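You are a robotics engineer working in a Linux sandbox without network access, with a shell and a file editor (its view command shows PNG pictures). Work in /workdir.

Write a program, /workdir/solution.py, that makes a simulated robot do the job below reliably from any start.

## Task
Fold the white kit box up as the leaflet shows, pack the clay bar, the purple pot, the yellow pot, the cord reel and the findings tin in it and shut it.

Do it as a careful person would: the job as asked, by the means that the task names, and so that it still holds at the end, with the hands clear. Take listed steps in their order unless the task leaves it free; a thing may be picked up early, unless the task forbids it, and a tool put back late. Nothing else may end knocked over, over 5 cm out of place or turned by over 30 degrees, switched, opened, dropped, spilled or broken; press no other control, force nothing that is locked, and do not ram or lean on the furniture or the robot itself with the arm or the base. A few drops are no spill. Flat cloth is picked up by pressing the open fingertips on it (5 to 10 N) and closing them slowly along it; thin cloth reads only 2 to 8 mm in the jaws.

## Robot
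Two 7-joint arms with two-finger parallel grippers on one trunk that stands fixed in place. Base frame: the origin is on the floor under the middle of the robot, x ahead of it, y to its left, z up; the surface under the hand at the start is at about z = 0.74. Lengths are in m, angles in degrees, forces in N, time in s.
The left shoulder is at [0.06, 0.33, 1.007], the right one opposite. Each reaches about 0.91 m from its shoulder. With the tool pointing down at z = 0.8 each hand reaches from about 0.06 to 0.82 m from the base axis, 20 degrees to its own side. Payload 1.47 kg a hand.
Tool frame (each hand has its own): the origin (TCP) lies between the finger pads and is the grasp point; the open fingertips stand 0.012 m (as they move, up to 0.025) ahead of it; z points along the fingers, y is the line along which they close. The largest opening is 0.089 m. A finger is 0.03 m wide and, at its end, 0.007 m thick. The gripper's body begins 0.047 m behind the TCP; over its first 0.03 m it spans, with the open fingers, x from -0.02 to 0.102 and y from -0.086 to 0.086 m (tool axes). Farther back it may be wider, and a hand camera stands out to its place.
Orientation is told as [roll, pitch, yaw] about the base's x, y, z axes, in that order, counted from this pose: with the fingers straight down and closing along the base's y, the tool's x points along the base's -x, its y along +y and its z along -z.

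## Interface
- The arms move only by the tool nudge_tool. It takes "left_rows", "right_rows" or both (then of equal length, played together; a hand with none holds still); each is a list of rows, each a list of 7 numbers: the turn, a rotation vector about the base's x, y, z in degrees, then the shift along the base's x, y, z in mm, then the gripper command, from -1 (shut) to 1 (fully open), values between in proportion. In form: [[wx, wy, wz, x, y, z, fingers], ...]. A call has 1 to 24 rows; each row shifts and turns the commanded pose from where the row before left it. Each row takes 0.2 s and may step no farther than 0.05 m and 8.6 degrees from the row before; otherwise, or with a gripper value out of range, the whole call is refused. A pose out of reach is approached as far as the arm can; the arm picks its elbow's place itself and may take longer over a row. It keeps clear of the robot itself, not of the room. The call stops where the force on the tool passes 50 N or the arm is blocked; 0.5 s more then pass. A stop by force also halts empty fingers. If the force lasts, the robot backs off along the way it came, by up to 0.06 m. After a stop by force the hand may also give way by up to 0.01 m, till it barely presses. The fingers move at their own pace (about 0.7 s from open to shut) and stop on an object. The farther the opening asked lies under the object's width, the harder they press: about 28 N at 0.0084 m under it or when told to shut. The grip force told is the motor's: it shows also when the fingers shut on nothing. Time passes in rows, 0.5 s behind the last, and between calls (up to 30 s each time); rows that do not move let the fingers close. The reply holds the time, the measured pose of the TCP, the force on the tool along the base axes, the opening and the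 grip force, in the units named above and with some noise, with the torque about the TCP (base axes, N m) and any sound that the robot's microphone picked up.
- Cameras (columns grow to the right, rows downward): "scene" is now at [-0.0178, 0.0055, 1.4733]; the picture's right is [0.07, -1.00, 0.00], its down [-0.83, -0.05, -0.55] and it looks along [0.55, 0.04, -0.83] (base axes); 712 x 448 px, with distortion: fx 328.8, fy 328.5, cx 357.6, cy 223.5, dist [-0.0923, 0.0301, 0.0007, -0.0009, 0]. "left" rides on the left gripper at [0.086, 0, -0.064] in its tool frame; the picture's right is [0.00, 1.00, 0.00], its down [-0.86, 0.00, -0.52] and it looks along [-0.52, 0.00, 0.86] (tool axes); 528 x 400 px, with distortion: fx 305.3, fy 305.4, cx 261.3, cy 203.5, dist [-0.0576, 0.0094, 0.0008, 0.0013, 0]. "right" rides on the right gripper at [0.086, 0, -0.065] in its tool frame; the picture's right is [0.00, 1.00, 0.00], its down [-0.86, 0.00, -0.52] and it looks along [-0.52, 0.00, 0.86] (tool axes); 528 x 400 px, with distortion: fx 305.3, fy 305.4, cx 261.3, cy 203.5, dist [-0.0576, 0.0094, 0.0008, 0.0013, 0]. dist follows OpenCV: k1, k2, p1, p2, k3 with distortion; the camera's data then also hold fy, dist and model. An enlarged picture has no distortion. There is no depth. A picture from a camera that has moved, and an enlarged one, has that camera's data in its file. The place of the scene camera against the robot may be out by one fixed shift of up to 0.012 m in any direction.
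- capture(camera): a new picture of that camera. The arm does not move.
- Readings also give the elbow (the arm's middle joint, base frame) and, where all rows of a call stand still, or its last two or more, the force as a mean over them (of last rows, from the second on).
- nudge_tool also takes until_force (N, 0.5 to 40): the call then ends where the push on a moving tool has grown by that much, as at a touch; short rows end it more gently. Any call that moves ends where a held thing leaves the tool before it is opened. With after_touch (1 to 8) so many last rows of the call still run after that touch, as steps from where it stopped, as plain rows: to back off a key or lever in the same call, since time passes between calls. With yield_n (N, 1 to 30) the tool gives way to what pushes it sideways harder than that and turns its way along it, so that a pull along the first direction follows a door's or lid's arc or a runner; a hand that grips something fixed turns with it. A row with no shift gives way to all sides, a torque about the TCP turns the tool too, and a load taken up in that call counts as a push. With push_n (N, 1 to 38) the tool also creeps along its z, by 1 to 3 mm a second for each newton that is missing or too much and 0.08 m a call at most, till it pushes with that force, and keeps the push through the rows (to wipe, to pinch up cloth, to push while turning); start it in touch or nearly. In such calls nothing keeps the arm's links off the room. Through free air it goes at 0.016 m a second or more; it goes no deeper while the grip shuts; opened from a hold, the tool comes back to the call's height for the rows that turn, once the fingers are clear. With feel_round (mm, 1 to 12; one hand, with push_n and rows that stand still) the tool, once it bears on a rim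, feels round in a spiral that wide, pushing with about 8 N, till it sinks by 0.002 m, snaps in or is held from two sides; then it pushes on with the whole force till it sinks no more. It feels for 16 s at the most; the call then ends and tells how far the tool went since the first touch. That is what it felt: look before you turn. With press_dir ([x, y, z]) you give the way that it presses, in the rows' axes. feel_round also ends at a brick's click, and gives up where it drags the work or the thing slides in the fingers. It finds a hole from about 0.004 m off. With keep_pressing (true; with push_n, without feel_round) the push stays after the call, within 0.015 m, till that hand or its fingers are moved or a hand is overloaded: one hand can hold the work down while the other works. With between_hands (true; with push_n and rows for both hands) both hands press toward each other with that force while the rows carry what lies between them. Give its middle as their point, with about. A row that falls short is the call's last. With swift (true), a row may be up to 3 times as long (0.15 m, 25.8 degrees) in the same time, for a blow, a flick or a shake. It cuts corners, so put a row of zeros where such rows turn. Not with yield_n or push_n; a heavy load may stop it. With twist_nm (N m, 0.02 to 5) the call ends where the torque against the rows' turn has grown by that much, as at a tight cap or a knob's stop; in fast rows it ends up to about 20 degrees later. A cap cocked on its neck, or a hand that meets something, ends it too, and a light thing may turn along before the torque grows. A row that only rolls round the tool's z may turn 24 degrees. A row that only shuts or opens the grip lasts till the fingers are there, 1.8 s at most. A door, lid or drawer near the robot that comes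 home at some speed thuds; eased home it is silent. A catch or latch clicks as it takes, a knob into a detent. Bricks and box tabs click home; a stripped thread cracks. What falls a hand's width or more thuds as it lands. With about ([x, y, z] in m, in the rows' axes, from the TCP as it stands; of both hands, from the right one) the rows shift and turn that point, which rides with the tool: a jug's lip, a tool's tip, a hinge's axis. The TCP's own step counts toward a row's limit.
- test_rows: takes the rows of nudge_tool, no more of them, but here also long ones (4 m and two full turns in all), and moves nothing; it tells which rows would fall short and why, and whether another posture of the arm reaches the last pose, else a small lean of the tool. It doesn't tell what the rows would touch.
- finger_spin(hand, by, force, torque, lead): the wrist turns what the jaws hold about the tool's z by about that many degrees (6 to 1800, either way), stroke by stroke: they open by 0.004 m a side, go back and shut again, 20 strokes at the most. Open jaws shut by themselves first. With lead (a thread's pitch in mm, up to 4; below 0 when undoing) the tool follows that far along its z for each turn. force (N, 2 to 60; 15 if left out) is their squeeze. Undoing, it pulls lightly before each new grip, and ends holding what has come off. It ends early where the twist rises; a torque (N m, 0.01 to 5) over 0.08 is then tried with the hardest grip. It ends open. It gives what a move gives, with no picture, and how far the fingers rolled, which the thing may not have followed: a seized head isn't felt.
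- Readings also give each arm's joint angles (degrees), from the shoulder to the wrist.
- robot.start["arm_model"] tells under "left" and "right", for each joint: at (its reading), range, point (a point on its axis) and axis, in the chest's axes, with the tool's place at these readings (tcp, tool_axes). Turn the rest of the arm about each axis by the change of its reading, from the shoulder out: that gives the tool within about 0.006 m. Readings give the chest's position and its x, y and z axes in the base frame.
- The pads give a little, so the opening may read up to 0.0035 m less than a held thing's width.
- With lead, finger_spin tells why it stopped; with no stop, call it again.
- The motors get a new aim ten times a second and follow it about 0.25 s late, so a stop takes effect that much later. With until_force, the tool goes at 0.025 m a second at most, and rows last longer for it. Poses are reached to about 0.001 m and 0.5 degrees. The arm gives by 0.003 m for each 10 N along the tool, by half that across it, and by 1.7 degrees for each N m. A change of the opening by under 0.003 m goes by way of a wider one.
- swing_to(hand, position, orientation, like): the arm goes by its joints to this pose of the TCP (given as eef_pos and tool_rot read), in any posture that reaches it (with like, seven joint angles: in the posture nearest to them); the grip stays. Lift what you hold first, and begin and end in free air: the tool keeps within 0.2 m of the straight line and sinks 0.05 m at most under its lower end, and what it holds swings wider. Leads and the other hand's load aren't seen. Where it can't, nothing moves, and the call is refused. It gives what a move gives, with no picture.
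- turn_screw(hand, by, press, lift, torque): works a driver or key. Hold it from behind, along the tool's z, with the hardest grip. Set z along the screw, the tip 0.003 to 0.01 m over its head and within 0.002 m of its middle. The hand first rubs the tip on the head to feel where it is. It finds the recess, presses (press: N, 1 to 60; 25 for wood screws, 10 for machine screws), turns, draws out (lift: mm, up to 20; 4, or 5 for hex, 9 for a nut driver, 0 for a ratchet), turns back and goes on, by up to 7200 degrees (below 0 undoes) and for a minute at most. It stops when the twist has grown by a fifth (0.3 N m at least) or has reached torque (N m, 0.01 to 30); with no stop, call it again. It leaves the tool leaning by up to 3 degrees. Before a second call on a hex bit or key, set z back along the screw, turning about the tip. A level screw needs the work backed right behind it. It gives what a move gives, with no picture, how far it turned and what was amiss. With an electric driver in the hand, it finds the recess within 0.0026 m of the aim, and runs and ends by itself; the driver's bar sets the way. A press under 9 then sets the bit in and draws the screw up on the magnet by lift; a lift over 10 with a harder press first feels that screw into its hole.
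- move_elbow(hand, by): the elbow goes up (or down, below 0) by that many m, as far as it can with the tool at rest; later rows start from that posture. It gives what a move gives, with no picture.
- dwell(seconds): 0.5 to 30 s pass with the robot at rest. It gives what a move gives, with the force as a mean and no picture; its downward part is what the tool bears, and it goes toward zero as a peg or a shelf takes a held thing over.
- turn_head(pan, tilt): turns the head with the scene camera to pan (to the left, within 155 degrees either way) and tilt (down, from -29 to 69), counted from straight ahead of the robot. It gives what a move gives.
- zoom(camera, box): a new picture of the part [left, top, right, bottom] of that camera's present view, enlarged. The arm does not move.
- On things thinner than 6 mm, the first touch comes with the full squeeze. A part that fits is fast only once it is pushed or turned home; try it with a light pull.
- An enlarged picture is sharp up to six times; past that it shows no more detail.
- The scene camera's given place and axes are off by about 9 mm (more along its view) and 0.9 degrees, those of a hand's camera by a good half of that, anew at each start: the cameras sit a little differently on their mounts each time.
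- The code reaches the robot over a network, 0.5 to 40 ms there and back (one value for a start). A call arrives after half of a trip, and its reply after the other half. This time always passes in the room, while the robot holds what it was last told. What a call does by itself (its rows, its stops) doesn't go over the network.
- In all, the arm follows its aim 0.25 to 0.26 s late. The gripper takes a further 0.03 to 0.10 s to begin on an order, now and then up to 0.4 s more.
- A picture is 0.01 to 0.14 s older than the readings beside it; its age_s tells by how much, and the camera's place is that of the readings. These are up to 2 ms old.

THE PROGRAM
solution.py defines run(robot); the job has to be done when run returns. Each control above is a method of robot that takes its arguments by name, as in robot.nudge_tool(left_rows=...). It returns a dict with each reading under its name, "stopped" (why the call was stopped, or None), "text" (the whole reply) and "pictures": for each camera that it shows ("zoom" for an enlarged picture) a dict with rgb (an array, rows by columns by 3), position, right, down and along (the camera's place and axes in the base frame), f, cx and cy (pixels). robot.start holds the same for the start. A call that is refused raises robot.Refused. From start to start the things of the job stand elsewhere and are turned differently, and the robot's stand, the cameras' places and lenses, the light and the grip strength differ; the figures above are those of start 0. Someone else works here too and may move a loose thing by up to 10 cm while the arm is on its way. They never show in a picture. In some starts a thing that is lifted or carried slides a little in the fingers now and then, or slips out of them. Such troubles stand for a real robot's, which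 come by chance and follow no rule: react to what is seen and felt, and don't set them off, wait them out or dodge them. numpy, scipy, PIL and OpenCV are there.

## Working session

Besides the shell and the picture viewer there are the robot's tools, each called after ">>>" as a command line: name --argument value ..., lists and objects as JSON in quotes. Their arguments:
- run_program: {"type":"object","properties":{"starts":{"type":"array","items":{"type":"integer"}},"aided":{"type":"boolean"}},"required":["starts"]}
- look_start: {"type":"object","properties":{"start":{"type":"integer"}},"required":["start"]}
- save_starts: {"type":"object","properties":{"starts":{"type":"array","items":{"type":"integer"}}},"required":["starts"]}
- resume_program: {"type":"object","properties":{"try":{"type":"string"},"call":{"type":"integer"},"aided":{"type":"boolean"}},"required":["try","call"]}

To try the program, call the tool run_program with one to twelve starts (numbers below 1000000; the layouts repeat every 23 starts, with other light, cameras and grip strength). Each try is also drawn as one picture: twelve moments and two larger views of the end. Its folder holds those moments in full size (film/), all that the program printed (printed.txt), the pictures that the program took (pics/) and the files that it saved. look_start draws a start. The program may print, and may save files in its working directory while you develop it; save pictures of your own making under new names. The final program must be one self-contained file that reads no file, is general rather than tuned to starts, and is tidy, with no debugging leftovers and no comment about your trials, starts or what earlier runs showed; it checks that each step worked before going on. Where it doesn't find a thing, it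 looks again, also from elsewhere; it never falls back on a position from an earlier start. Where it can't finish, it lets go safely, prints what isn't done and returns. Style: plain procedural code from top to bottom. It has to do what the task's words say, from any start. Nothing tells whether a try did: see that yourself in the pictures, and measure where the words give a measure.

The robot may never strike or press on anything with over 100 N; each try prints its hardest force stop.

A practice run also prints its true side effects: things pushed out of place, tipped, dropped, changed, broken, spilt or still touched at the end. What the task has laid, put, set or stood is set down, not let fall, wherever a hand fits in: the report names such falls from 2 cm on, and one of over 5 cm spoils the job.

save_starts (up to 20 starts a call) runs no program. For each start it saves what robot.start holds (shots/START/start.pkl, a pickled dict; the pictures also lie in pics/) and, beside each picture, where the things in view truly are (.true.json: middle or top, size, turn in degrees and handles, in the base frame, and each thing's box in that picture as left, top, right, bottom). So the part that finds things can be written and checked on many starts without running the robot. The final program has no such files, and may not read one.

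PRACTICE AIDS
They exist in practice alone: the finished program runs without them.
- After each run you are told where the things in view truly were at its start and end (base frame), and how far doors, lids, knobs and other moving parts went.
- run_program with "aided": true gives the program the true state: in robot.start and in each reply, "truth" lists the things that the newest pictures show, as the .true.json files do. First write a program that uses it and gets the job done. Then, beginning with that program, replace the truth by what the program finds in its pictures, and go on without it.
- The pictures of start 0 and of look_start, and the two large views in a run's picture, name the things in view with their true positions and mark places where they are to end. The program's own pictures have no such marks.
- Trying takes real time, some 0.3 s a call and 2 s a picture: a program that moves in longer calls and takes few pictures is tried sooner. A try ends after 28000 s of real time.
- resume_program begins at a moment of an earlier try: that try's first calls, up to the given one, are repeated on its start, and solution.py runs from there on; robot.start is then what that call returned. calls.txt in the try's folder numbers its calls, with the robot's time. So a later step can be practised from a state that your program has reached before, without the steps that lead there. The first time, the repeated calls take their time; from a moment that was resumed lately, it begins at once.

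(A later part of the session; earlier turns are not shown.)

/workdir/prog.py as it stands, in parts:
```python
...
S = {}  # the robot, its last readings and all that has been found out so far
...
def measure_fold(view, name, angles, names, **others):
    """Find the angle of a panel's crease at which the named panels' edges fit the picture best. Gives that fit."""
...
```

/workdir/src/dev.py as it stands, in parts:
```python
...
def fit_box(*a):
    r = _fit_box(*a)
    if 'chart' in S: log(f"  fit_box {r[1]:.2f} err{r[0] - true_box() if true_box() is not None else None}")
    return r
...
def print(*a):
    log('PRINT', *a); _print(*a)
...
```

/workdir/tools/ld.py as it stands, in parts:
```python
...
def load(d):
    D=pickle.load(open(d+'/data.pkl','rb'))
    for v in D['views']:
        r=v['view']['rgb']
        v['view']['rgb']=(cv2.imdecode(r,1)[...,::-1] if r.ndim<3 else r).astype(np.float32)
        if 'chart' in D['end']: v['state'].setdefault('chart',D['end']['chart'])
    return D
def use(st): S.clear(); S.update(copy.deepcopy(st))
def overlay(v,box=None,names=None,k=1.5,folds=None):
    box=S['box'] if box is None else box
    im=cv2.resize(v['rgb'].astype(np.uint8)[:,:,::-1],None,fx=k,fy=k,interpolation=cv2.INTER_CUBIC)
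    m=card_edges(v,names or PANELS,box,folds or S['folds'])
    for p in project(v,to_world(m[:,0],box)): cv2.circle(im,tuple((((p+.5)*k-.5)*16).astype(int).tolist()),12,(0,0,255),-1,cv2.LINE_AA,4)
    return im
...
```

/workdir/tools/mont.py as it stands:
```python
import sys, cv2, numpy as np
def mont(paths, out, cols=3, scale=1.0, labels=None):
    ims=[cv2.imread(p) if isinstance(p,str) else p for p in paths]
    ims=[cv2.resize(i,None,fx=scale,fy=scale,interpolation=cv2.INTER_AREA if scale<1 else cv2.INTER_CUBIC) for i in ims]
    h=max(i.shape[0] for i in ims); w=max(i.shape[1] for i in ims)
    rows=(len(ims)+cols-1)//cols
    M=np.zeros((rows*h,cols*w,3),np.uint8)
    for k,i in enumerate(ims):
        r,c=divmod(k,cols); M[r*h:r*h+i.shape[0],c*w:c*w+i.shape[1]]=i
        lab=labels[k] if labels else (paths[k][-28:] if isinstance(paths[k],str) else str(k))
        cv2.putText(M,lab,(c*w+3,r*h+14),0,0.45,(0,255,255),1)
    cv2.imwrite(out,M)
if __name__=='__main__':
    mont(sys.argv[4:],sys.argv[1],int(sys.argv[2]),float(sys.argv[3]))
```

```bash
cd /workdir && cat > /tmp/t.py <<'EOF'
exec(open('/workdir/tools/ld.py').read())
D=load('runs/074_start1')
vs=[v for v in D['views'] if v['view']['camera']=='scene']
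print([v['n'] for v in vs])
b=vs[-2]
use(b['state']); S['folds'].update(back=88,lid=94.6,flap=85)
S['box']=fit_box(b['view'],S['steady'],S['box'],(7,4,2))[0]
cv2.imwrite('view/a.png',np.vstack([cv2.resize(b['view']['rgb'][...,::-1].astype(np.uint8),None,fx=1.5,fy=1.5),overlay(b['view'],names=['lid'])]))
for v in vs[-2:]:
  print([(a,round(float(measure_fold(v['view'],'lid',[a],['lid'])),3)) for a in range(70,104,4)])
EOF
python3 /tmp/t.py
```

```text
[415, 416, 417, 418, 441, 442]
[(70, 0.02), (74, 0.058), (78, 0.029), (82, 0.015), (86, 0.032), (90, 0.043), (94, 0.043), (98, 0.004), (102, 0.0)]
[(70, 0.018), (74, 0.054), (78, 0.024), (82, 0.019), (86, 0.02), (90, 0.06), (94, 0.06), (98, 0.002), (102, 0.0)]
```

View /workdir/view/a.png

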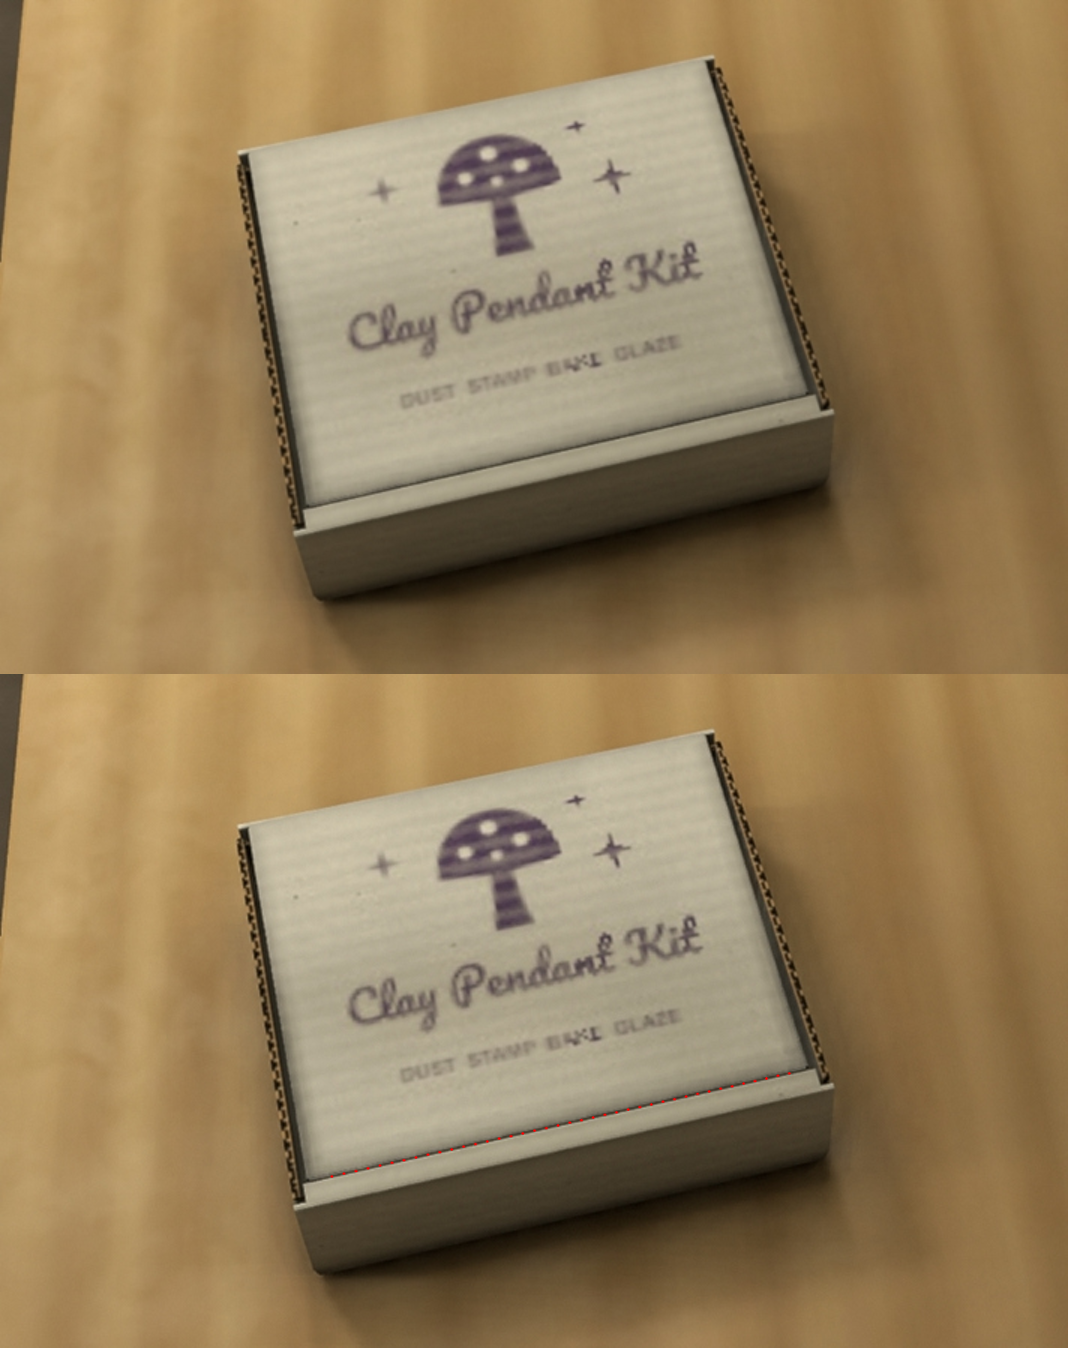

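```bash
cd /workdir && wc -l src/*.py && cat src/p1.py
```

```text
  119 src/dev.py
  237 src/p1.py
  383 src/p2.py
  165 src/p3.py
  108 src/p4.py
  217 src/p5.py
   49 src/p6.py
  230 src/p7.py
   57 src/p8.py
   77 src/p9.py
 1642 total
"""Fold the kit box, pack the five things in it and shut it.

Lengths are in mm, angles in degrees, forces in N. Unless a name says "world", places are in the box's frame:
the origin is on the table under the middle of the box's floor, x runs toward the lid and y to the left.
A hand's place is that of its fingertips. Its turn is (azimuth of its camera, lean toward +x, lean toward +y).
"""
from contextlib import suppress

import cv2
import numpy as np
from scipy.optimize import least_squares
from scipy.spatial.transform import Rotation

UP = np.array([0.0, 0.0, 1.0])
TOOL_DOWN = np.diag([-1.0, 1.0, -1.0])
SIGN = {"left": 1, "right": -1}
OTHER = {"left": "right", "right": "left"}
ELBOW_UP = [0, -20, 10, 115, 0, 85, 10]
WRIST_REACH = 625

S = {}  # the robot, its last readings and all that has been found out so far


# ---------------------------------------------------------------- geometry

def sind(angle):
    return np.sin(np.radians(angle))


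def cosd(angle):
    return np.cos(np.radians(angle))


def bearing(v):
    return np.degrees(np.arctan2(v[1], v[0]))


def wrapped(angle):
    return (angle + 180) % 360 - 180


def rotation(vector):
    return Rotation.from_rotvec(np.radians(vector)).as_matrix()


def about_z(angle):
    c, s = cosd(angle), sind(angle)
    return np.array([[c, -s, 0], [s, c, 0], [0, 0, 1]])


def to_world(points, box=None):
    x, y, yaw = S["box"] if box is None else box
    return np.asarray(points, float) @ about_z(yaw).T + (x, y, S["table"])


def to_box(points, box=None):
    x, y, yaw = S["box"] if box is None else box
    return (np.asarray(points, float) - (x, y, S["table"])) @ about_z(yaw)


def world_way(vector):
    return (about_z(S["box"][2]) @ np.asarray(vector, float)).tolist()


def tool_axes(turn):
    return rotation([-turn[2], turn[1], 0]) @ about_z(turn[0] - 180) @ TOOL_DOWN


def tool_turn(axes):
    back = -axes[:, 2]
    lean = back[:2] / (np.hypot(*back[:2]) + 1e-12) * np.degrees(np.arccos(min(back[2], 1)))
    return np.array([bearing(rotation([lean[1], -lean[0], 0]) @ axes[:, 0]), *lean])


def tip_ahead(grip):
    return np.interp(grip, [-1, -0.5, 0, 0.5, 1], [24, 23.3, 21.5, 17.5, 11])


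def shoulder(hand, box=None):
    """The hand's shoulder in the frame of the box, or of each of several poses of it."""
    x, y, yaw = np.transpose(S["box"] if box is None else box)
    x, y = 60 - x, 330 * SIGN[hand] - y
    return np.stack([x * cosd(yaw) + y * sind(yaw), y * cosd(yaw) - x * sind(yaw), 0 * x + 1007 - S["table"]], -1)


def stretch(hand, place, turn, box=None):
    """How much farther from the shoulder the wrist would be than is comfortable."""
    along = tool_axes(turn)[:, 2]
    arm = shoulder(hand, box) - (np.asarray(place, float) - 271 * along)
    return np.hypot(arm @ along, np.linalg.norm(np.cross(arm, along), axis=-1) - 76) - WRIST_REACH


def within_reach(hand, place, turn):
    """The turn, leant toward the shoulder as far as the place demands."""
    turn = np.array(turn, float)
    home = (shoulder(hand) - place)[:2]
    for _ in range(50):
        if stretch(hand, place, turn) <= 0:
            break
        turn[1:] += home / np.linalg.norm(home)
    return turn


# ---------------------------------------------------------------- moving

def opening(hand):
    return S["now"][hand + "_width"] * 1000


def world_tool(hand):
    """The tool's origin and axes in the world."""
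    axes = Rotation.from_euler("xyz", S["now"][hand + "_tool_rot"], degrees=True).as_matrix() @ TOOL_DOWN
    return np.array(S["now"][hand + "_eef_pos"]) * 1000, axes


def tip(hand):
    origin, axes = world_tool(hand)
    return to_box(origin + axes[:, 2] * tip_ahead(opening(hand) / 44.5 - 1))


def turn_of(hand):
    return tool_turn(about_z(-S["box"][2]) @ world_tool(hand)[1])


def lowest_corner(hand):
    """How far a corner of the shut, leaning fingers lies under the middle of their tips."""
    return abs(world_tool(hand)[1][2, :2]) @ (15.5, 6.2)


def force(hand):
    return about_z(-S["box"][2]) @ S["now"][hand + "_contact_force"]


def pause(seconds):
    S["now"] = S["robot"].dwell(seconds=seconds)


def play(rows, **options):
    """Play rows for one or both hands. Tells whether they ended at a touch."""
    if "press_dir" in options:
        options["press_dir"] = world_way(options["press_dir"])
    for first in range(0, len(next(iter(rows.values()))), 24):
        part = {hand + "_rows": [world_way(row[:3]) + world_way(row[3:6]) + [float(row[6])]
                                 for row in rows[hand][first:first + 24]] for hand in rows}
        reply = S["now"] = S["robot"].nudge_tool(**part, **options)
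        S["clicks"] += reply["text"].count("click")
        if reply["stopped"] and "as much as was asked" in reply["stopped"]:
            return True
        if reply["stopped"]:
            raise RuntimeError(reply["stopped"])
        if "out of reach" in reply["text"]:
            raise RuntimeError("a place was out of reach")
    return False


def shift(hand, way, rows=1, grip=None, **options):
    """Shift the hand from where it was last told to be."""
    if grip is not None:
        S["grip"][hand] = grip
    return play({hand: [[0, 0, 0, *np.divide(way, rows), S["grip"][hand]]] * rows}, **options)


def move(hand, *path, grip=None, step=40, **options):
    """Move through places (x, y, z), each of which may be followed by a turn. The camera never passes the arm."""
    if grip is not None:
        S["grip"][hand] = grip
    grip = S["grip"][hand]
    place, turn = tip(hand), turn_of(hand)
    home = bearing(shoulder(hand) - place)
    turn[0] = home + (turn[0] - home) % 360
    ahead, axes = tip_ahead(opening(hand) / 44.5 - 1), tool_axes(turn)
    origin = place - axes[:, 2] * ahead
    rows = []
    for point in path:
        goal = np.array(point[:3], float)
        aim = within_reach(hand, goal, point[3:] if len(point) > 3 else turn)
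        home += wrapped(bearing(shoulder(hand) - goal) - home)
        aim[0] = home + (aim[0] - home) % 360
        swing = np.linalg.norm(aim - turn)
        length = np.linalg.norm(goal - place) + abs(tip_ahead(grip) - ahead) / 2 + 4
        count = int(np.ceil(max(length / step, swing / 8)))
        for part in np.arange(1, count + 1) / count:
            new_axes = tool_axes(turn + (aim - turn) * part)
            new_origin = place + (goal - place) * part - new_axes[:, 2] * (ahead + (tip_ahead(grip) - ahead) * part)
            spin = Rotation.from_matrix(new_axes @ axes.T).as_rotvec(degrees=True)
            rows.append([*spin, *(new_origin - origin), grip])
            origin, axes = new_origin, new_axes
        place, turn, ahead = goal, aim, tip_ahead(grip)
    return play({hand: rows}, **options)


def travel(hand, place, turn, grip=-1, height=85):
    """Go up, across and down to a place. An elbow that has wandered sideways is first brought back."""
    x, y, z = tip(hand)
    above = (x, y, max(z, height))
    across = (place[0], place[1], max(place[2], height))
    joints = np.array(S["now"][hand + "_joint angles"])
    wandered = abs(joints[0] - joints[2]) > 32
    if z < height - 5 and (wandered or grip != S["grip"][hand]):
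        move(hand, above)
    if wandered:
        joints[[0, 2]] = (joints[0] + joints[2]) / 2
        with suppress(S["robot"].Refused):
            S["now"] = S["robot"].swing_to(hand=hand, position=S["now"][hand + "_eef_pos"],
                                           orientation=S["now"][hand + "_tool_rot"], like=joints.tolist())
    move(hand, above, above, (*across, *turn), across, place, grip=grip)


def park(hand):
    """Raise the hand in front of its shoulder, where it hides nothing."""
    y = 300 if hand == "left" else min(S["box"][1], 0) - 300
    travel(hand, to_box((430, y, 1080)), (-S["box"][2], 0, 0), height=150)


def stand_by(hand, height=110):
    """Wait beside the box, out of the head's line of sight and so far out that the elbow stays over the shoulder."""
    place = S["box"][:2] + about_z(bearing(S["box"]))[:2, 1] * 215 * SIGN[hand]
    while hand == "right" and np.linalg.norm(place - (60, -330)) < 430:
        place *= 1.02
    travel(hand, to_box((*place, S["table"] + 170)), (-S["box"][2], 0, 0), height=height)


def make_way(hand, place):
    """Park the other hand if it is near the line from this hand's shoulder to a place."""
    line = np.linspace(shoulder(hand), place[:3], 12)
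    if np.linalg.norm((line - tip(OTHER[hand]))[:, :2], axis=1).min() < 230:
        park(OTHER[hand])


def raise_arms():
    """Bring both arms high over the table, with their elbows up."""
    for hand, s in SIGN.items():
        x, y, z = tip(hand)
        move(hand, (x, y, z + 20), (max(x, 430), s * min(s * y, 290), 370), grip=-1)
    for hand, s in SIGN.items():
        S["now"] = S["robot"].swing_to(hand=hand, position=[0.43, 0.3 * s, 1.12], orientation=[0, 0, 180],
                                       like=ELBOW_UP)
```

```bash
cd /workdir && cat src/p2.py
```

```text
# ---------------------------------------------------------------- the card

def mirrored(half):
    return half + [(x, -y) for x, y in reversed(half)]


def ring(outline, spacing=20):
    corners = np.array(outline, float)
    return np.concatenate([np.linspace(a, b, int(np.linalg.norm(b - a) / spacing) + 1, endpoint=False)
                           for a, b in zip(corners, np.roll(corners, -1, 0))])


def cut_card():
    """Each panel as it lies flat: what it hangs on, a point of its crease, the way out from there, its outline."""
    panels = {
        "floor": (None, (0, 0), (1, 0), mirrored([(-76.6, 89), (76.6, 89)])),
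        "front": ("floor", (-76.6, 0), (-1, 0), mirrored([(-125.8, 90.5), (-76.6, 90.5)])),
        "rim": ("front", (-125.8, 0), (-1, 0), mirrored([(-132.6, 86), (-125.8, 86)])),
        "inner": ("rim", (-132.6, 0), (-1, 0), mirrored([(-179.5, 31), (-182.5, 33), (-182.5, 65), (-179.5, 67),
                                                         (-179.5, 83.3), (-132.6, 86)])),
        "back": ("floor", (76.6, 0), (1, 0), mirrored([(76.6, 89.5), (125.8, 89.5)])),
        "lid": ("back", (125.8, 0), (1, 0), mirrored([(125.8, 84.5), (268, 84.5)])),
        "flap": ("lid", (268, 0), (1, 0), mirrored([(268, 80), (308, 69)])),
    }
    for side, s in SIGN.items():
        for name, parent, crease, way, outline in (
                ("side", "floor", (0, 89), (0, s), [(-73.3, 89), (-73.3, 138.2), (73.3, 138.2), (73.3, 89)]),
                ("front ear", side + " side", (-73.3, 0), (-1, 0),
                 [(-73.3, 92), (-133, 92), (-133, 126.5), (-113, 136.5), (-73.3, 136.5)]),
                ("back ear", side + " side", (73.3, 0), (1, 0),
                 [(73.3, 92), (129.5, 92), (129.5, 126.5), (109.5, 136.5), (73.3, 136.5)]),
                ("wing", "lid", (0, 84.5), (0, s),
                 [(131.5, 84.5), (137, 98.5), (148.5, 109.5), (161, 118), (178, 125.7), (246, 125.7), (263, 84.5)])):
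            panels[side + " " + name] = (parent, (crease[0], s * crease[1]), way, [(x, s * y) for x, y in outline])
    return panels


PANELS = cut_card()


def inside(outline, points):
    """Which of the points lie within the outline."""
    x, y = points[..., 0], points[..., 1]
    odd = np.zeros(x.shape, bool)
    for (x0, y0), (x1, y1) in zip(outline, outline[1:] + outline[:1]):
        if y0 != y1:
            odd ^= ((y0 > y) != (y1 > y)) & (x < x0 + (y - y0) * (x1 - x0) / (y1 - y0))
    return odd


def edge_marks(name):
    """Points along a flat panel's cut edges, and the way out of the card at each."""
    outline = PANELS[name][3]
    points, ways = [], []
    for a, b in zip(np.array(outline), np.roll(outline, -1, 0)):
        length = np.linalg.norm(b - a)
        out = np.array([b[1] - a[1], a[0] - b[0]]) / length
        if inside(outline, (a + b) / 2 + out / 2):
            out = -out
        for along in np.arange(2 + (length - 4) % 4 / 2, length - 1.9, 4):
            point = a + (b - a) * along / length
            if not any(inside(other[3], point + out / 2) for other in PANELS.values()):
                points.append([*point, 0])
                ways.append([*out, 0])
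    return np.array(points).reshape(-1, 3), np.array(ways).reshape(-1, 3)


MARKS = {name: edge_marks(name) for name in PANELS}
BROWS = {"rim": -125.7, "lid": 268.5}  # creases that show as an edge once the panel has been turned face down


def panel_frames(folds):
    """For each panel, the turn and shift that take it from flat to folded."""
    frames = {}
    for name, (parent, crease, way, _) in PANELS.items():
        axes, origin = frames.get(parent, (np.eye(3), np.zeros(3)))
        fold = rotation(np.array([way[1], -way[0], 0]) * folds[name])
        pivot = np.array([*crease, 1.5])
        frames[name] = (axes @ fold, origin + axes @ (pivot - fold @ pivot))
    return frames


# ---------------------------------------------------------------- pictures

def arm_shapes():
    """Both arms as rods (one end, the other, radius) in the world."""
    rods = []
    for hand in SIGN:
        origin, axes = world_tool(hand)
        x, y, z = axes.T
        wide = opening(hand) / 2
        elbow = np.array(S["now"][hand + "_elbow"]) * 1000
        rods += [(hand, origin + 22 * z + s * wide * y, origin - 30 * z + s * wide * y, 22) for s in (1, -1)]
        rods += [(hand, origin - 45 * z - (25 + wide) * y, origin - 45 * z + (25 + wide) * y, 32),
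                 (hand, origin - 70 * z, origin - 70 * z + 85 * x, 35), (hand, origin - 90 * z, origin - 260 * z, 68),
                 (None, origin - 270 * z, elbow, 95), (None, elbow, np.array([60, 330 * SIGN[hand], 1007]), 80)]
    return rods


def as_view(picture, camera):
    rods = [rod[1:] for rod in arm_shapes() if rod[0] != camera]
    if camera in SIGN:
        rods += [rod[1:] for rod in arm_shapes() if rod[0] == camera][:2]
    return {"camera": camera, "rgb": np.asarray(picture["rgb"], np.float32), "arms": rods,
            "origin": np.array(picture["position"]) * 1000,
            "axes": np.array([picture["right"], picture["down"], picture["along"]]).T,
            "focus": np.array([picture["f"], picture.get("fy", picture["f"])]),
            "middle": np.array([picture["cx"], picture["cy"]]), "lens": picture.get("dist", [0] * 5)}


def capture(camera):
    return as_view(S["robot"].capture(camera=camera)["pictures"][camera], camera)


def zoom(world_points):
    """An enlarged picture from the head that takes in these points."""
    pixels = project(S["overview"], world_points)
    height, width = S["overview"]["rgb"].shape[:2]
    low, high = pixels.min(0), pixels.max(0)
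    half = np.array([width, height]) / 2 * np.clip(np.max((high - low) / (width, height)), 1 / 6, 1)
    middle = np.clip((low + high) / 2, half, (width, height) - half)
    box = [int(v) for v in (*(middle - half), *(middle + half))]
    return as_view(S["robot"].zoom(camera="scene", box=box)["pictures"]["zoom"], "scene")


def eye(view):
    """The camera's place and axes in the world, corrected for how it sits on its mount."""
    error = S["mount"][view["camera"]]
    return view["origin"] + view["axes"] @ error[:3], view["axes"] @ rotation(error[3:])


def project(view, world_points):
    origin, axes = eye(view)
    local = (world_points - origin) @ axes
    x, y = (np.clip(local[..., k] / np.maximum(local[..., 2], 1), -1.6, 1.6) for k in (0, 1))
    k1, k2, p1, p2, k3 = view["lens"]
    r2 = x * x + y * y
    scale = 1 + r2 * (k1 + r2 * (k2 + r2 * k3))
    bent = np.stack([x * scale + 2 * p1 * x * y + p2 * (r2 + 2 * x * x),
                     y * scale + 2 * p2 * x * y + p1 * (r2 + 2 * y * y)], -1)
    return bent * view["focus"] + view["middle"]


def sample(image, pixels):
    u, v = pixels[..., 0].astype(np.float32), pixels[..., 1].astype(np.float32)
    return cv2.remap(image, u, v, cv2.INTER_LINEAR, borderMode=cv2.BORDER_REPLICATE)


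def in_sight(view, world_points):
    """Which points are in the picture and not behind an arm."""
    origin = eye(view)[0]
    pixels = project(view, world_points)
    free = np.all((pixels > 4) & (pixels < np.array(view["rgb"].shape[1::-1]) - 5), -1)
    rays = world_points - origin
    rays = rays / np.linalg.norm(rays, axis=-1, keepdims=True)
    for a, b, radius in view["arms"]:
        for part in np.linspace(0, 1, int(2 * np.linalg.norm(b - a) / radius) + 2):
            ball = a + (b - a) * part - origin
            along = np.maximum(rays @ ball, 0)
            free &= ball @ ball - along ** 2 > radius ** 2
    return free


def level_grid(centre, half, size, height):
    """World points on a level square, x along the columns and y along the rows."""
    steps = np.arange(-round(half / size), round(half / size) + 1) * size
    x, y = np.meshgrid(centre[0] + steps, centre[1] + steps)
    return np.stack([x, y, np.full(x.shape, S["table"] + height)], -1)


def from_above(view, grid):
    """The picture laid onto a level grid."""
    pixels = project(view, grid)
    middle = len(grid) // 2
    blur = 0.4 * np.linalg.norm(pixels[middle, middle + 1] - pixels[middle, middle])
    return sample(cv2.GaussianBlur(view["rgb"], (0, 0), max(blur, 0.3)), pixels)


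# ---------------------------------------------------------------- seeing the box

def card_edges(view, names, box, folds):
    """Where the camera sees these panels' cut edges: each a point, one 1 mm to its darker side and one 1 mm on.

    A panel that lies shows its outline against the table. One that stands shows the dark band of the cut itself.
    """
    frames = panel_frames(folds)
    camera = to_box(eye(view)[0], box)
    marks = []
    for name in names:
        axes, origin = frames[name]
        points, ways = MARKS[name]
        borders = [(points + 3 * UP, ways, ways)]
        if axes[2, 2] < 0.9:
            shown = ways @ axes.T @ camera > 0.3 * np.linalg.norm(camera)
            borders = [(points[shown], ways[shown], UP), (points[shown] + 3 * UP, ways[shown], -UP)]
        if axes[2, 2] < -0.5 and name in BROWS:
            out = np.tile([1.0, 0, 0], (40, 1))
            borders = [(np.linspace((BROWS[name], -78, 0), (BROWS[name], 78, 0), 40), out, out)]
        for at, out, dark in borders:
            marks += list(np.stack([at, at + dark, at + np.cross(UP, out), at + 3 * out], 1) @ axes.T + origin)
    marks = np.array(marks).reshape(-1, 4, 3)
    points = marks[:, 0]
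    rays = (camera - points) / np.linalg.norm(camera - points, axis=1, keepdims=True)
    seen = in_sight(view, to_world(points, box))
    for name, (axes, origin) in frames.items():
        start, way = (points - origin) @ axes, rays @ axes
        far = (1.5 - start[:, 2]) / np.where(abs(way[:, 2]) < 1e-6, 1e-6, way[:, 2])
        seen &= ~((far > 1) & inside(PANELS[name][3], start + way * far[:, None]))
        beside = (marks[:, 3] - origin) @ axes
        seen &= ~((abs(beside[:, 2] - 1.5) < 2.5) & inside(PANELS[name][3], beside))
    return marks[seen, :3]


def find_edges(view, world_marks, span):
    """Near each mark, where the picture falls from light to dark: that pixel, mm per pixel outward, the contrast."""
    pixels = project(view, world_marks)
    along = pixels[:, 2] - pixels[:, 0]
    along /= np.linalg.norm(along, axis=1, keepdims=True)
    out = along[:, ::-1] * (1, -1)
    out *= np.where(np.sum(out * (pixels[:, 1] - pixels[:, 0]), 1, keepdims=True) < 0, -1, 1)
    scale = view["focus"][0] / np.linalg.norm(world_marks[:, 0] - eye(view)[0], axis=1, keepdims=True)
    offsets = np.arange(-span - 2.5, span + 2.6, 0.25)
    line = pixels[:, :1] + (out * scale)[:, None] * offsets[:, None]
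    blue = np.ascontiguousarray(view["rgb"][..., 2])
    profile = sum(sample(blue, line + (along * scale * k)[:, None]) for k in (-1.3, 0, 1.3)) / 3
    profile = cv2.GaussianBlur(profile, (9, 1), 1.5)
    fall = (profile[:, :-8] - profile[:, 8:])[:, 5:-5]
    fall = fall / (np.maximum(profile[:, :-8], profile[:, 8:])[:, 5:-5].max(1, keepdims=True) + 20)
    offsets = offsets[9:-9]
    peak = np.argmax((fall * (1 - 0.4 * (offsets / span) ** 2))[:, 1:-1], 1) + 1
    before, at, after = (fall[np.arange(len(fall)), peak + k] for k in (-1, 0, 1))
    found = offsets[peak] + np.clip(0.125 * (after - before) / np.maximum(2 * at - before - after, 1e-6), -0.25, 0.25)
    return pixels[:, 0] + out * scale * found[:, None], out / scale, at


def match_edges(view, names, box, span):
    marks = card_edges(view, names, box, S["folds"])
    if len(marks) < 10:
        raise RuntimeError("the box is hidden")
    pixels, out, contrast = find_edges(view, to_world(marks, box), span)
    clear = contrast > 0.08
    return marks[clear, 0], pixels[clear], out[clear]


def misfit(view, match, box):
    points, pixels, out = match
    return np.sum((project(view, to_world(points, box)) - pixels) * out, 1)


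def fit_box(view, names, box, spans):
    """The box's pose laid onto the picture's edges, and the share of the edges in sight that agree with it."""
    start = np.array(box, float)
    for span in spans:
        match = match_edges(view, names, box, span)
        box = least_squares(lambda pose: np.r_[misfit(view, match, pose), 0.1 * (pose - start)], box,
                            loss="cauchy", f_scale=span / 5).x
    return box, np.sum(abs(misfit(view, match, box)) < 1) / len(card_edges(view, names, box, S["folds"]))


def search_box(view, names, centre, reach, yaws, size):
    """How well the box can explain the picture's edges within reach of a centre, and the pose that does so."""
    grid = level_grid(centre, reach + 345, size, 3)
    blue = cv2.GaussianBlur(np.log(from_above(view, grid)[..., 2] + 12), (0, 0), 1.2)
    slope = np.stack(np.gradient(blue)[::-1], -1)
    slope *= in_sight(view, grid)[..., None] / (np.linalg.norm(slope, axis=-1, keepdims=True) + 0.05)
    slope = cv2.GaussianBlur(slope.astype(np.float32), (0, 0), 1)
    camera, half = eye(view)[0], round(345 / size)
    best = (-1, None)
    for yaw in yaws:
        box = (centre[0], centre[1], yaw)
        rays = to_world(card_edges({**view, "arms": []}, names, box, S["folds"]), box) - camera
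        flat = (camera + rays * (grid[0, 0, 2] - camera[2]) / rays[..., 2:])[..., :2] - centre[:2]
        inward = (flat[:, 2] - flat[:, 0])[:, ::-1] * (1, -1)
        inward *= (np.sign(np.sum(inward * (flat[:, 0] - flat[:, 1]), 1)) / np.linalg.norm(inward, axis=1))[:, None]
        cells = np.clip(np.round(flat[:, 0] / size).astype(int) + half, 0, 2 * half)
        shape = np.zeros((2 * half + 1, 2 * half + 1, 2), np.float32)
        np.add.at(shape, (cells[:, 1], cells[:, 0]), inward / max(len(cells), 1))
        _, score, _, (column, row) = cv2.minMaxLoc(cv2.matchTemplate(slope, shape, cv2.TM_CCORR))
        if score > best[0]:
            best = (score, np.array([*grid[row + half, column + half, :2], yaw]))
    return best


def box_points():
    """Points along all edges and creases of the box as it is folded now."""
    rings = {name: ring(panel[3], 8) for name, panel in PANELS.items()}
    return np.concatenate([np.c_[rings[name], np.full(len(rings[name]), 1.5)] @ axes.T + origin
                           for name, (axes, origin) in panel_frames(S["folds"]).items()])


def box_picture(margin=25):
    points = to_world(box_points())
    return zoom(np.concatenate([points + margin * way for way in np.r_[np.eye(3), -np.eye(3)]]))


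def family(name):
    """A panel and all that hang on it."""
    return [name] + [member for child in PANELS if PANELS[child][0] == name for member in family(child)]


def measure_fold(view, name, angles, names, **others):
    """Find the angle of a panel's crease at which the named panels' edges fit the picture best. Gives that fit."""
    def fit(angle):
        marks = to_world(card_edges(view, names, S["box"], {**S["folds"], **others, name: angle}))
        if len(marks) < 3:
            return 0
        pixels, out, contrast = find_edges(view, marks, 2.5)
        error = np.sum((project(view, marks[:, 0]) - pixels) * out, 1)
        return np.sum(np.clip(contrast, 0, 0.25) * np.exp(-0.5 * error ** 2)) / (len(marks) + 10)

    rough = max(angles, key=fit)
    S["folds"][name] = max(rough + np.arange(-2, 2.1, 0.5), key=fit)
    return fit(S["folds"][name])


def look():
    """Find the box again by its steady panels, near where it was or else farther off. Gives the picture."""
    view = box_picture()
    box, share = fit_box(view, S["steady"], S["box"], (7, 4, 2))
    if share < 0.6:
        view = box_picture(130)
        rough = search_box(view, S["steady"], S["box"], 130, S["box"][2] + np.arange(-45, 46, 3), 4)[1]
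        rough = search_box(view, S["steady"], rough, 10, rough[2] + np.arange(-3, 3.1, 1), 2)[1]
        other, other_share = fit_box(view, S["steady"], rough, (5, 3, 2))
        if other_share > share + 0.1:
            box, share = other, other_share
    if share < 0.4:
        raise RuntimeError("the box was lost from sight")
    S["box"] = box
    return view


def calibrate(views):
    """Find the flat card's pose and how each camera sits on its mount. Gives the pose that each picture shows."""
    def misfits(guess):
        S["box"] = guess[:3]
        S["mount"].update(zip(S["mount"], guess[3:].reshape(-1, 6)))
        belief = guess[3:].reshape(-1, 6) / (20, 20, 20, 2, 2, 2)
        return np.concatenate([misfit(view, match, S["box"]) for view, match in zip(views, matches)] + list(belief))

    poses = [search_box(view, PANELS, S["box"], 55, S["box"][2] + np.arange(-5, 5.1, 1), 2.5)[1] for view in views]
    guess = np.r_[S["box"], np.zeros(18)]
    for spans in ((10, 7), (7, 4), (5, 3), (5, 3, 2)):
        matches = [match_edges(view, PANELS, fit_box(view, PANELS, pose, spans)[0], spans[-1])
                   for view, pose in zip(views, poses)]
        guess = least_squares(misfits, guess, loss="soft_l1", x_scale="jac").x
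        misfits(guess)
        poses = [S["box"]] * len(views)
    return np.array([fit_box(view, PANELS, S["box"], (7, 4, 2))[0] for view in views])


def find_box():
    """Look round for the flat card, feel how high the table is and fix the card's pose from several sides."""
    S["mount"] = {camera: np.zeros(6) for camera in ("scene", *SIGN)}
    for pan, tilt in ((-5, 52), (-45, 50), (35, 50), (-5, 35)):
        S["now"] = S["robot"].turn_head(pan=pan, tilt=tilt)
        score, S["box"] = search_box(capture("scene"), PANELS, np.array([550, 9.0 * pan]), 400, range(-180, 180, 4), 5)
        if score > 0.35:
            break
    else:
        raise RuntimeError("the flat box was not found")
    S["now"] = S["robot"].turn_head(pan=bearing(S["box"]) - 8, tilt=52)
    park("right")
    S["overview"] = capture("scene")
    views = [box_picture(50)]
    for hand in SIGN:
        for ahead, aside, swing in ((-70, 0, 90), (90, 0, 90), (10, -30, -90)):
            place = about_z(bearing(S["box"]) - S["box"][2]) @ (ahead, aside * SIGN[hand], 210)
            travel(hand, place, (swing * -SIGN[hand] - S["box"][2], 0, 0), grip=1)
            pause(0.5)
            views.append(capture(hand))
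        if hand == min(SIGN, key=lambda hand: stretch(hand, (0, 0, 0), (0, 0, 0))):
            travel(hand, (0, 0, 25), (0, 0, 0))
            if not shift(hand, (0, 0, -45), 20, until_force=3):
                raise RuntimeError("the table was not felt")
            S["table"] += tip(hand)[2] - lowest_corner(hand) - 3.2
        park(hand)
    views.append(box_picture(50))
    poses = calibrate(views)
    if np.abs(poses - S["box"]).max() > 6 or min(fit_box(views[k], PANELS, S["box"], (2,))[1] for k in (0, -1)) < 0.6:
        raise RuntimeError("the pictures of the flat box do not agree")
```

```bash
cd /workdir && cat src/p8.py src/p9.py
```

```text
# ---------------------------------------------------------------- shutting the lid

def swing_lid():
    """With one hand against the front wall, swing the lid over with the other until its flap hangs over that wall."""
    travel("left", (-108, 0, 38), (180, -25, 15), height=110)
    move("left", (-90, 0, 38), step=5)
    S["box"] = S["box"] + (*world_way((tip("left")[0] + 92.7, 0, 0))[:2], 0)
    start = min(S["folds"]["back"], 45) - 5
    behind = [(89.6 + 191 * cosd(a), 0, 191 * sind(a) - 22) for a in np.linspace(start, 90, 7)]
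    travel("right", np.add(behind[0], (18, 0, 0)), (90, 0, -10), height=210)
    over = []
    for a in range(100, 161, 10):
        reach = np.interp(a, (130, 160), (120, 100))
        over.append((76.6 + reach * cosd(a) + 1.5 * sind(a) + np.interp(a, (100, 120), (11, 6)), 0,
                     50.7 + reach * sind(a) - 1.5 * cosd(a)))
    S["folds"].update(back=50, lid=45)
    move("right", *behind, step=12)
    if move("right", *over, step=10, until_force=15):
        raise RuntimeError("the lid is caught on a wall")
    shift("left", (-12, 0, 0))
    move("right", (5, 0, 83), (22, 0, 73.5, 90, 15, -10), step=8)


def tuck_flap():
    """Bend the flap in behind the front wall, lower the lid with it and press the lid down."""
    move("left", (-108, 0, 63, 180, -12, 15), (-88, 0, 63), step=8)
    shift("left", (13, 0, 0), 5)
    play({"left": [[0, 0, 0, -0.5, 0, -1.3, -1]] * 5, "right": [[0, 0, 0, -0.2, 0, -2, -1]] * 5})
    shift("left", (-28, 0, 10), 2)
    shift("right", (0, 0, 0), 12, push_n=12, press_dir=-UP)
    if tip("right")[2] > 62:
        raise RuntimeError("the flap does not go in")


def shut_lid():
    """Swing the lid over unless it is nearly shut, and press it home until its creases have set."""
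    if S["panel"] != "lid":
        count_packed()
        for name in set(THINGS) - set(S["packed"]):
            pack(name)
    work_on("lid")
    if S["folds"]["lid"] < 70:
        swing_lid()
        tuck_flap()
        S["folds"].update(back=88, lid=92)
        stand_by("left")
    else:
        travel("right", (30, 0, 75), (90, 0, -10), height=110)
        shift("right", (0, 0, 0), 12, push_n=14, press_dir=-UP)
    pause(25)
    shift("right", (0, 0, 15), 3)
    shift("right", (20, 0, 120), 6)
    stand_by("right")
    pause(3)
    check_fold("lid", 89, 100)


# ---------------------------------------------------------------- the job

def back_off():
    """Stand a carried thing on the table, let go of everything and lift both hands clear."""
    if S["held"] and holding(S["held"][1], S["held"][3]):
        shift(S["held"][1], (0, 0, 15), 2)
        stand_aside(S["box"])
    S["held"] = None
    for hand in sorted(SIGN, key=lambda hand: -np.hypot(*tip(hand)[:2])):
        if opening(hand) > 1 and S["now"][hand + "_grip_force"] > 5:
            shift(hand, (0, 0, 0), grip=min((opening(hand) + 12) / 44.5 - 1, 1))
        shift(hand, (0, 0, max(150 - tip(hand)[2], 0)), 8)
    for hand in ("right", "left"):
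        if "chart" in S:
            stand_by(hand, 150)
        else:
            park(hand)


def recover():
    """After a trouble: back off, see how things stand, and bring the box back if it has been moved."""
    back_off()
    if "chart" not in S:
        return
    view = look()
    if S["panel"] not in (None, "front", "lid"):
        measure_fold(view, S["panel"], np.arange(0, 131, 1.5), family(S["panel"]))
    if S["stage"] and S["placed"] is not None and np.linalg.norm((S["box"] - S["placed"]) * (1, 1, 3)) > 45:
        place_box(S["stage"])


def attempt(step, *arguments):
    """Do a step, several times if need be. Tells whether it was done."""
    for tries in range(5):
        try:
            if tries:
                recover()
            step(*arguments)
            return True
        except (RuntimeError, S["robot"].Refused) as trouble:
            print(f"Trouble in {step.__name__}: {trouble}")
    return False


STEPS = [
    ("raise the arms", raise_arms),
    ("find the box", find_box),
    ("look over the table", survey),
    ("fold the left side up", fold_side, "left"),
    ("bring the card into reach", place_box, "tray"),
    ("fold the right side up", fold_side, "right"),
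    ("fold the right ears in", fold_ears, "right"),
    ("fold the left ears in", fold_ears, "left"),
    ("fold the front up", raise_front),
    ("lock the front over the ears", lock_front),
    ("bring the lid into reach", place_box, "lid"),
    ("fold the flap", crease_flap),
    ("fold the right wing", crease_wing, "right"),
    ("fold the left wing", crease_wing, "left"),
    ("raise the back and the lid", raise_lid),
    *[("pack the " + name, pack, name) for name in THINGS],
    ("shut the lid", shut_lid),
]


def run(robot):
    S.update(robot=robot, now=robot.start, table=740.0, box=np.zeros(3), grip={"left": 1, "right": 1}, clicks=0,
             folds=dict.fromkeys(PANELS, 0.0), steady=set(PANELS), panel=None, stage=None, placed=None,
             things={}, packed={}, held=None)
    for number, (_, step, *arguments) in enumerate(STEPS):
        if not attempt(step, *arguments):
            attempt(back_off)
            print("Not done: " + ", ".join(words for words, *_ in STEPS[number:]) + ".")
            return
    print("The box is folded, packed and shut.")
```

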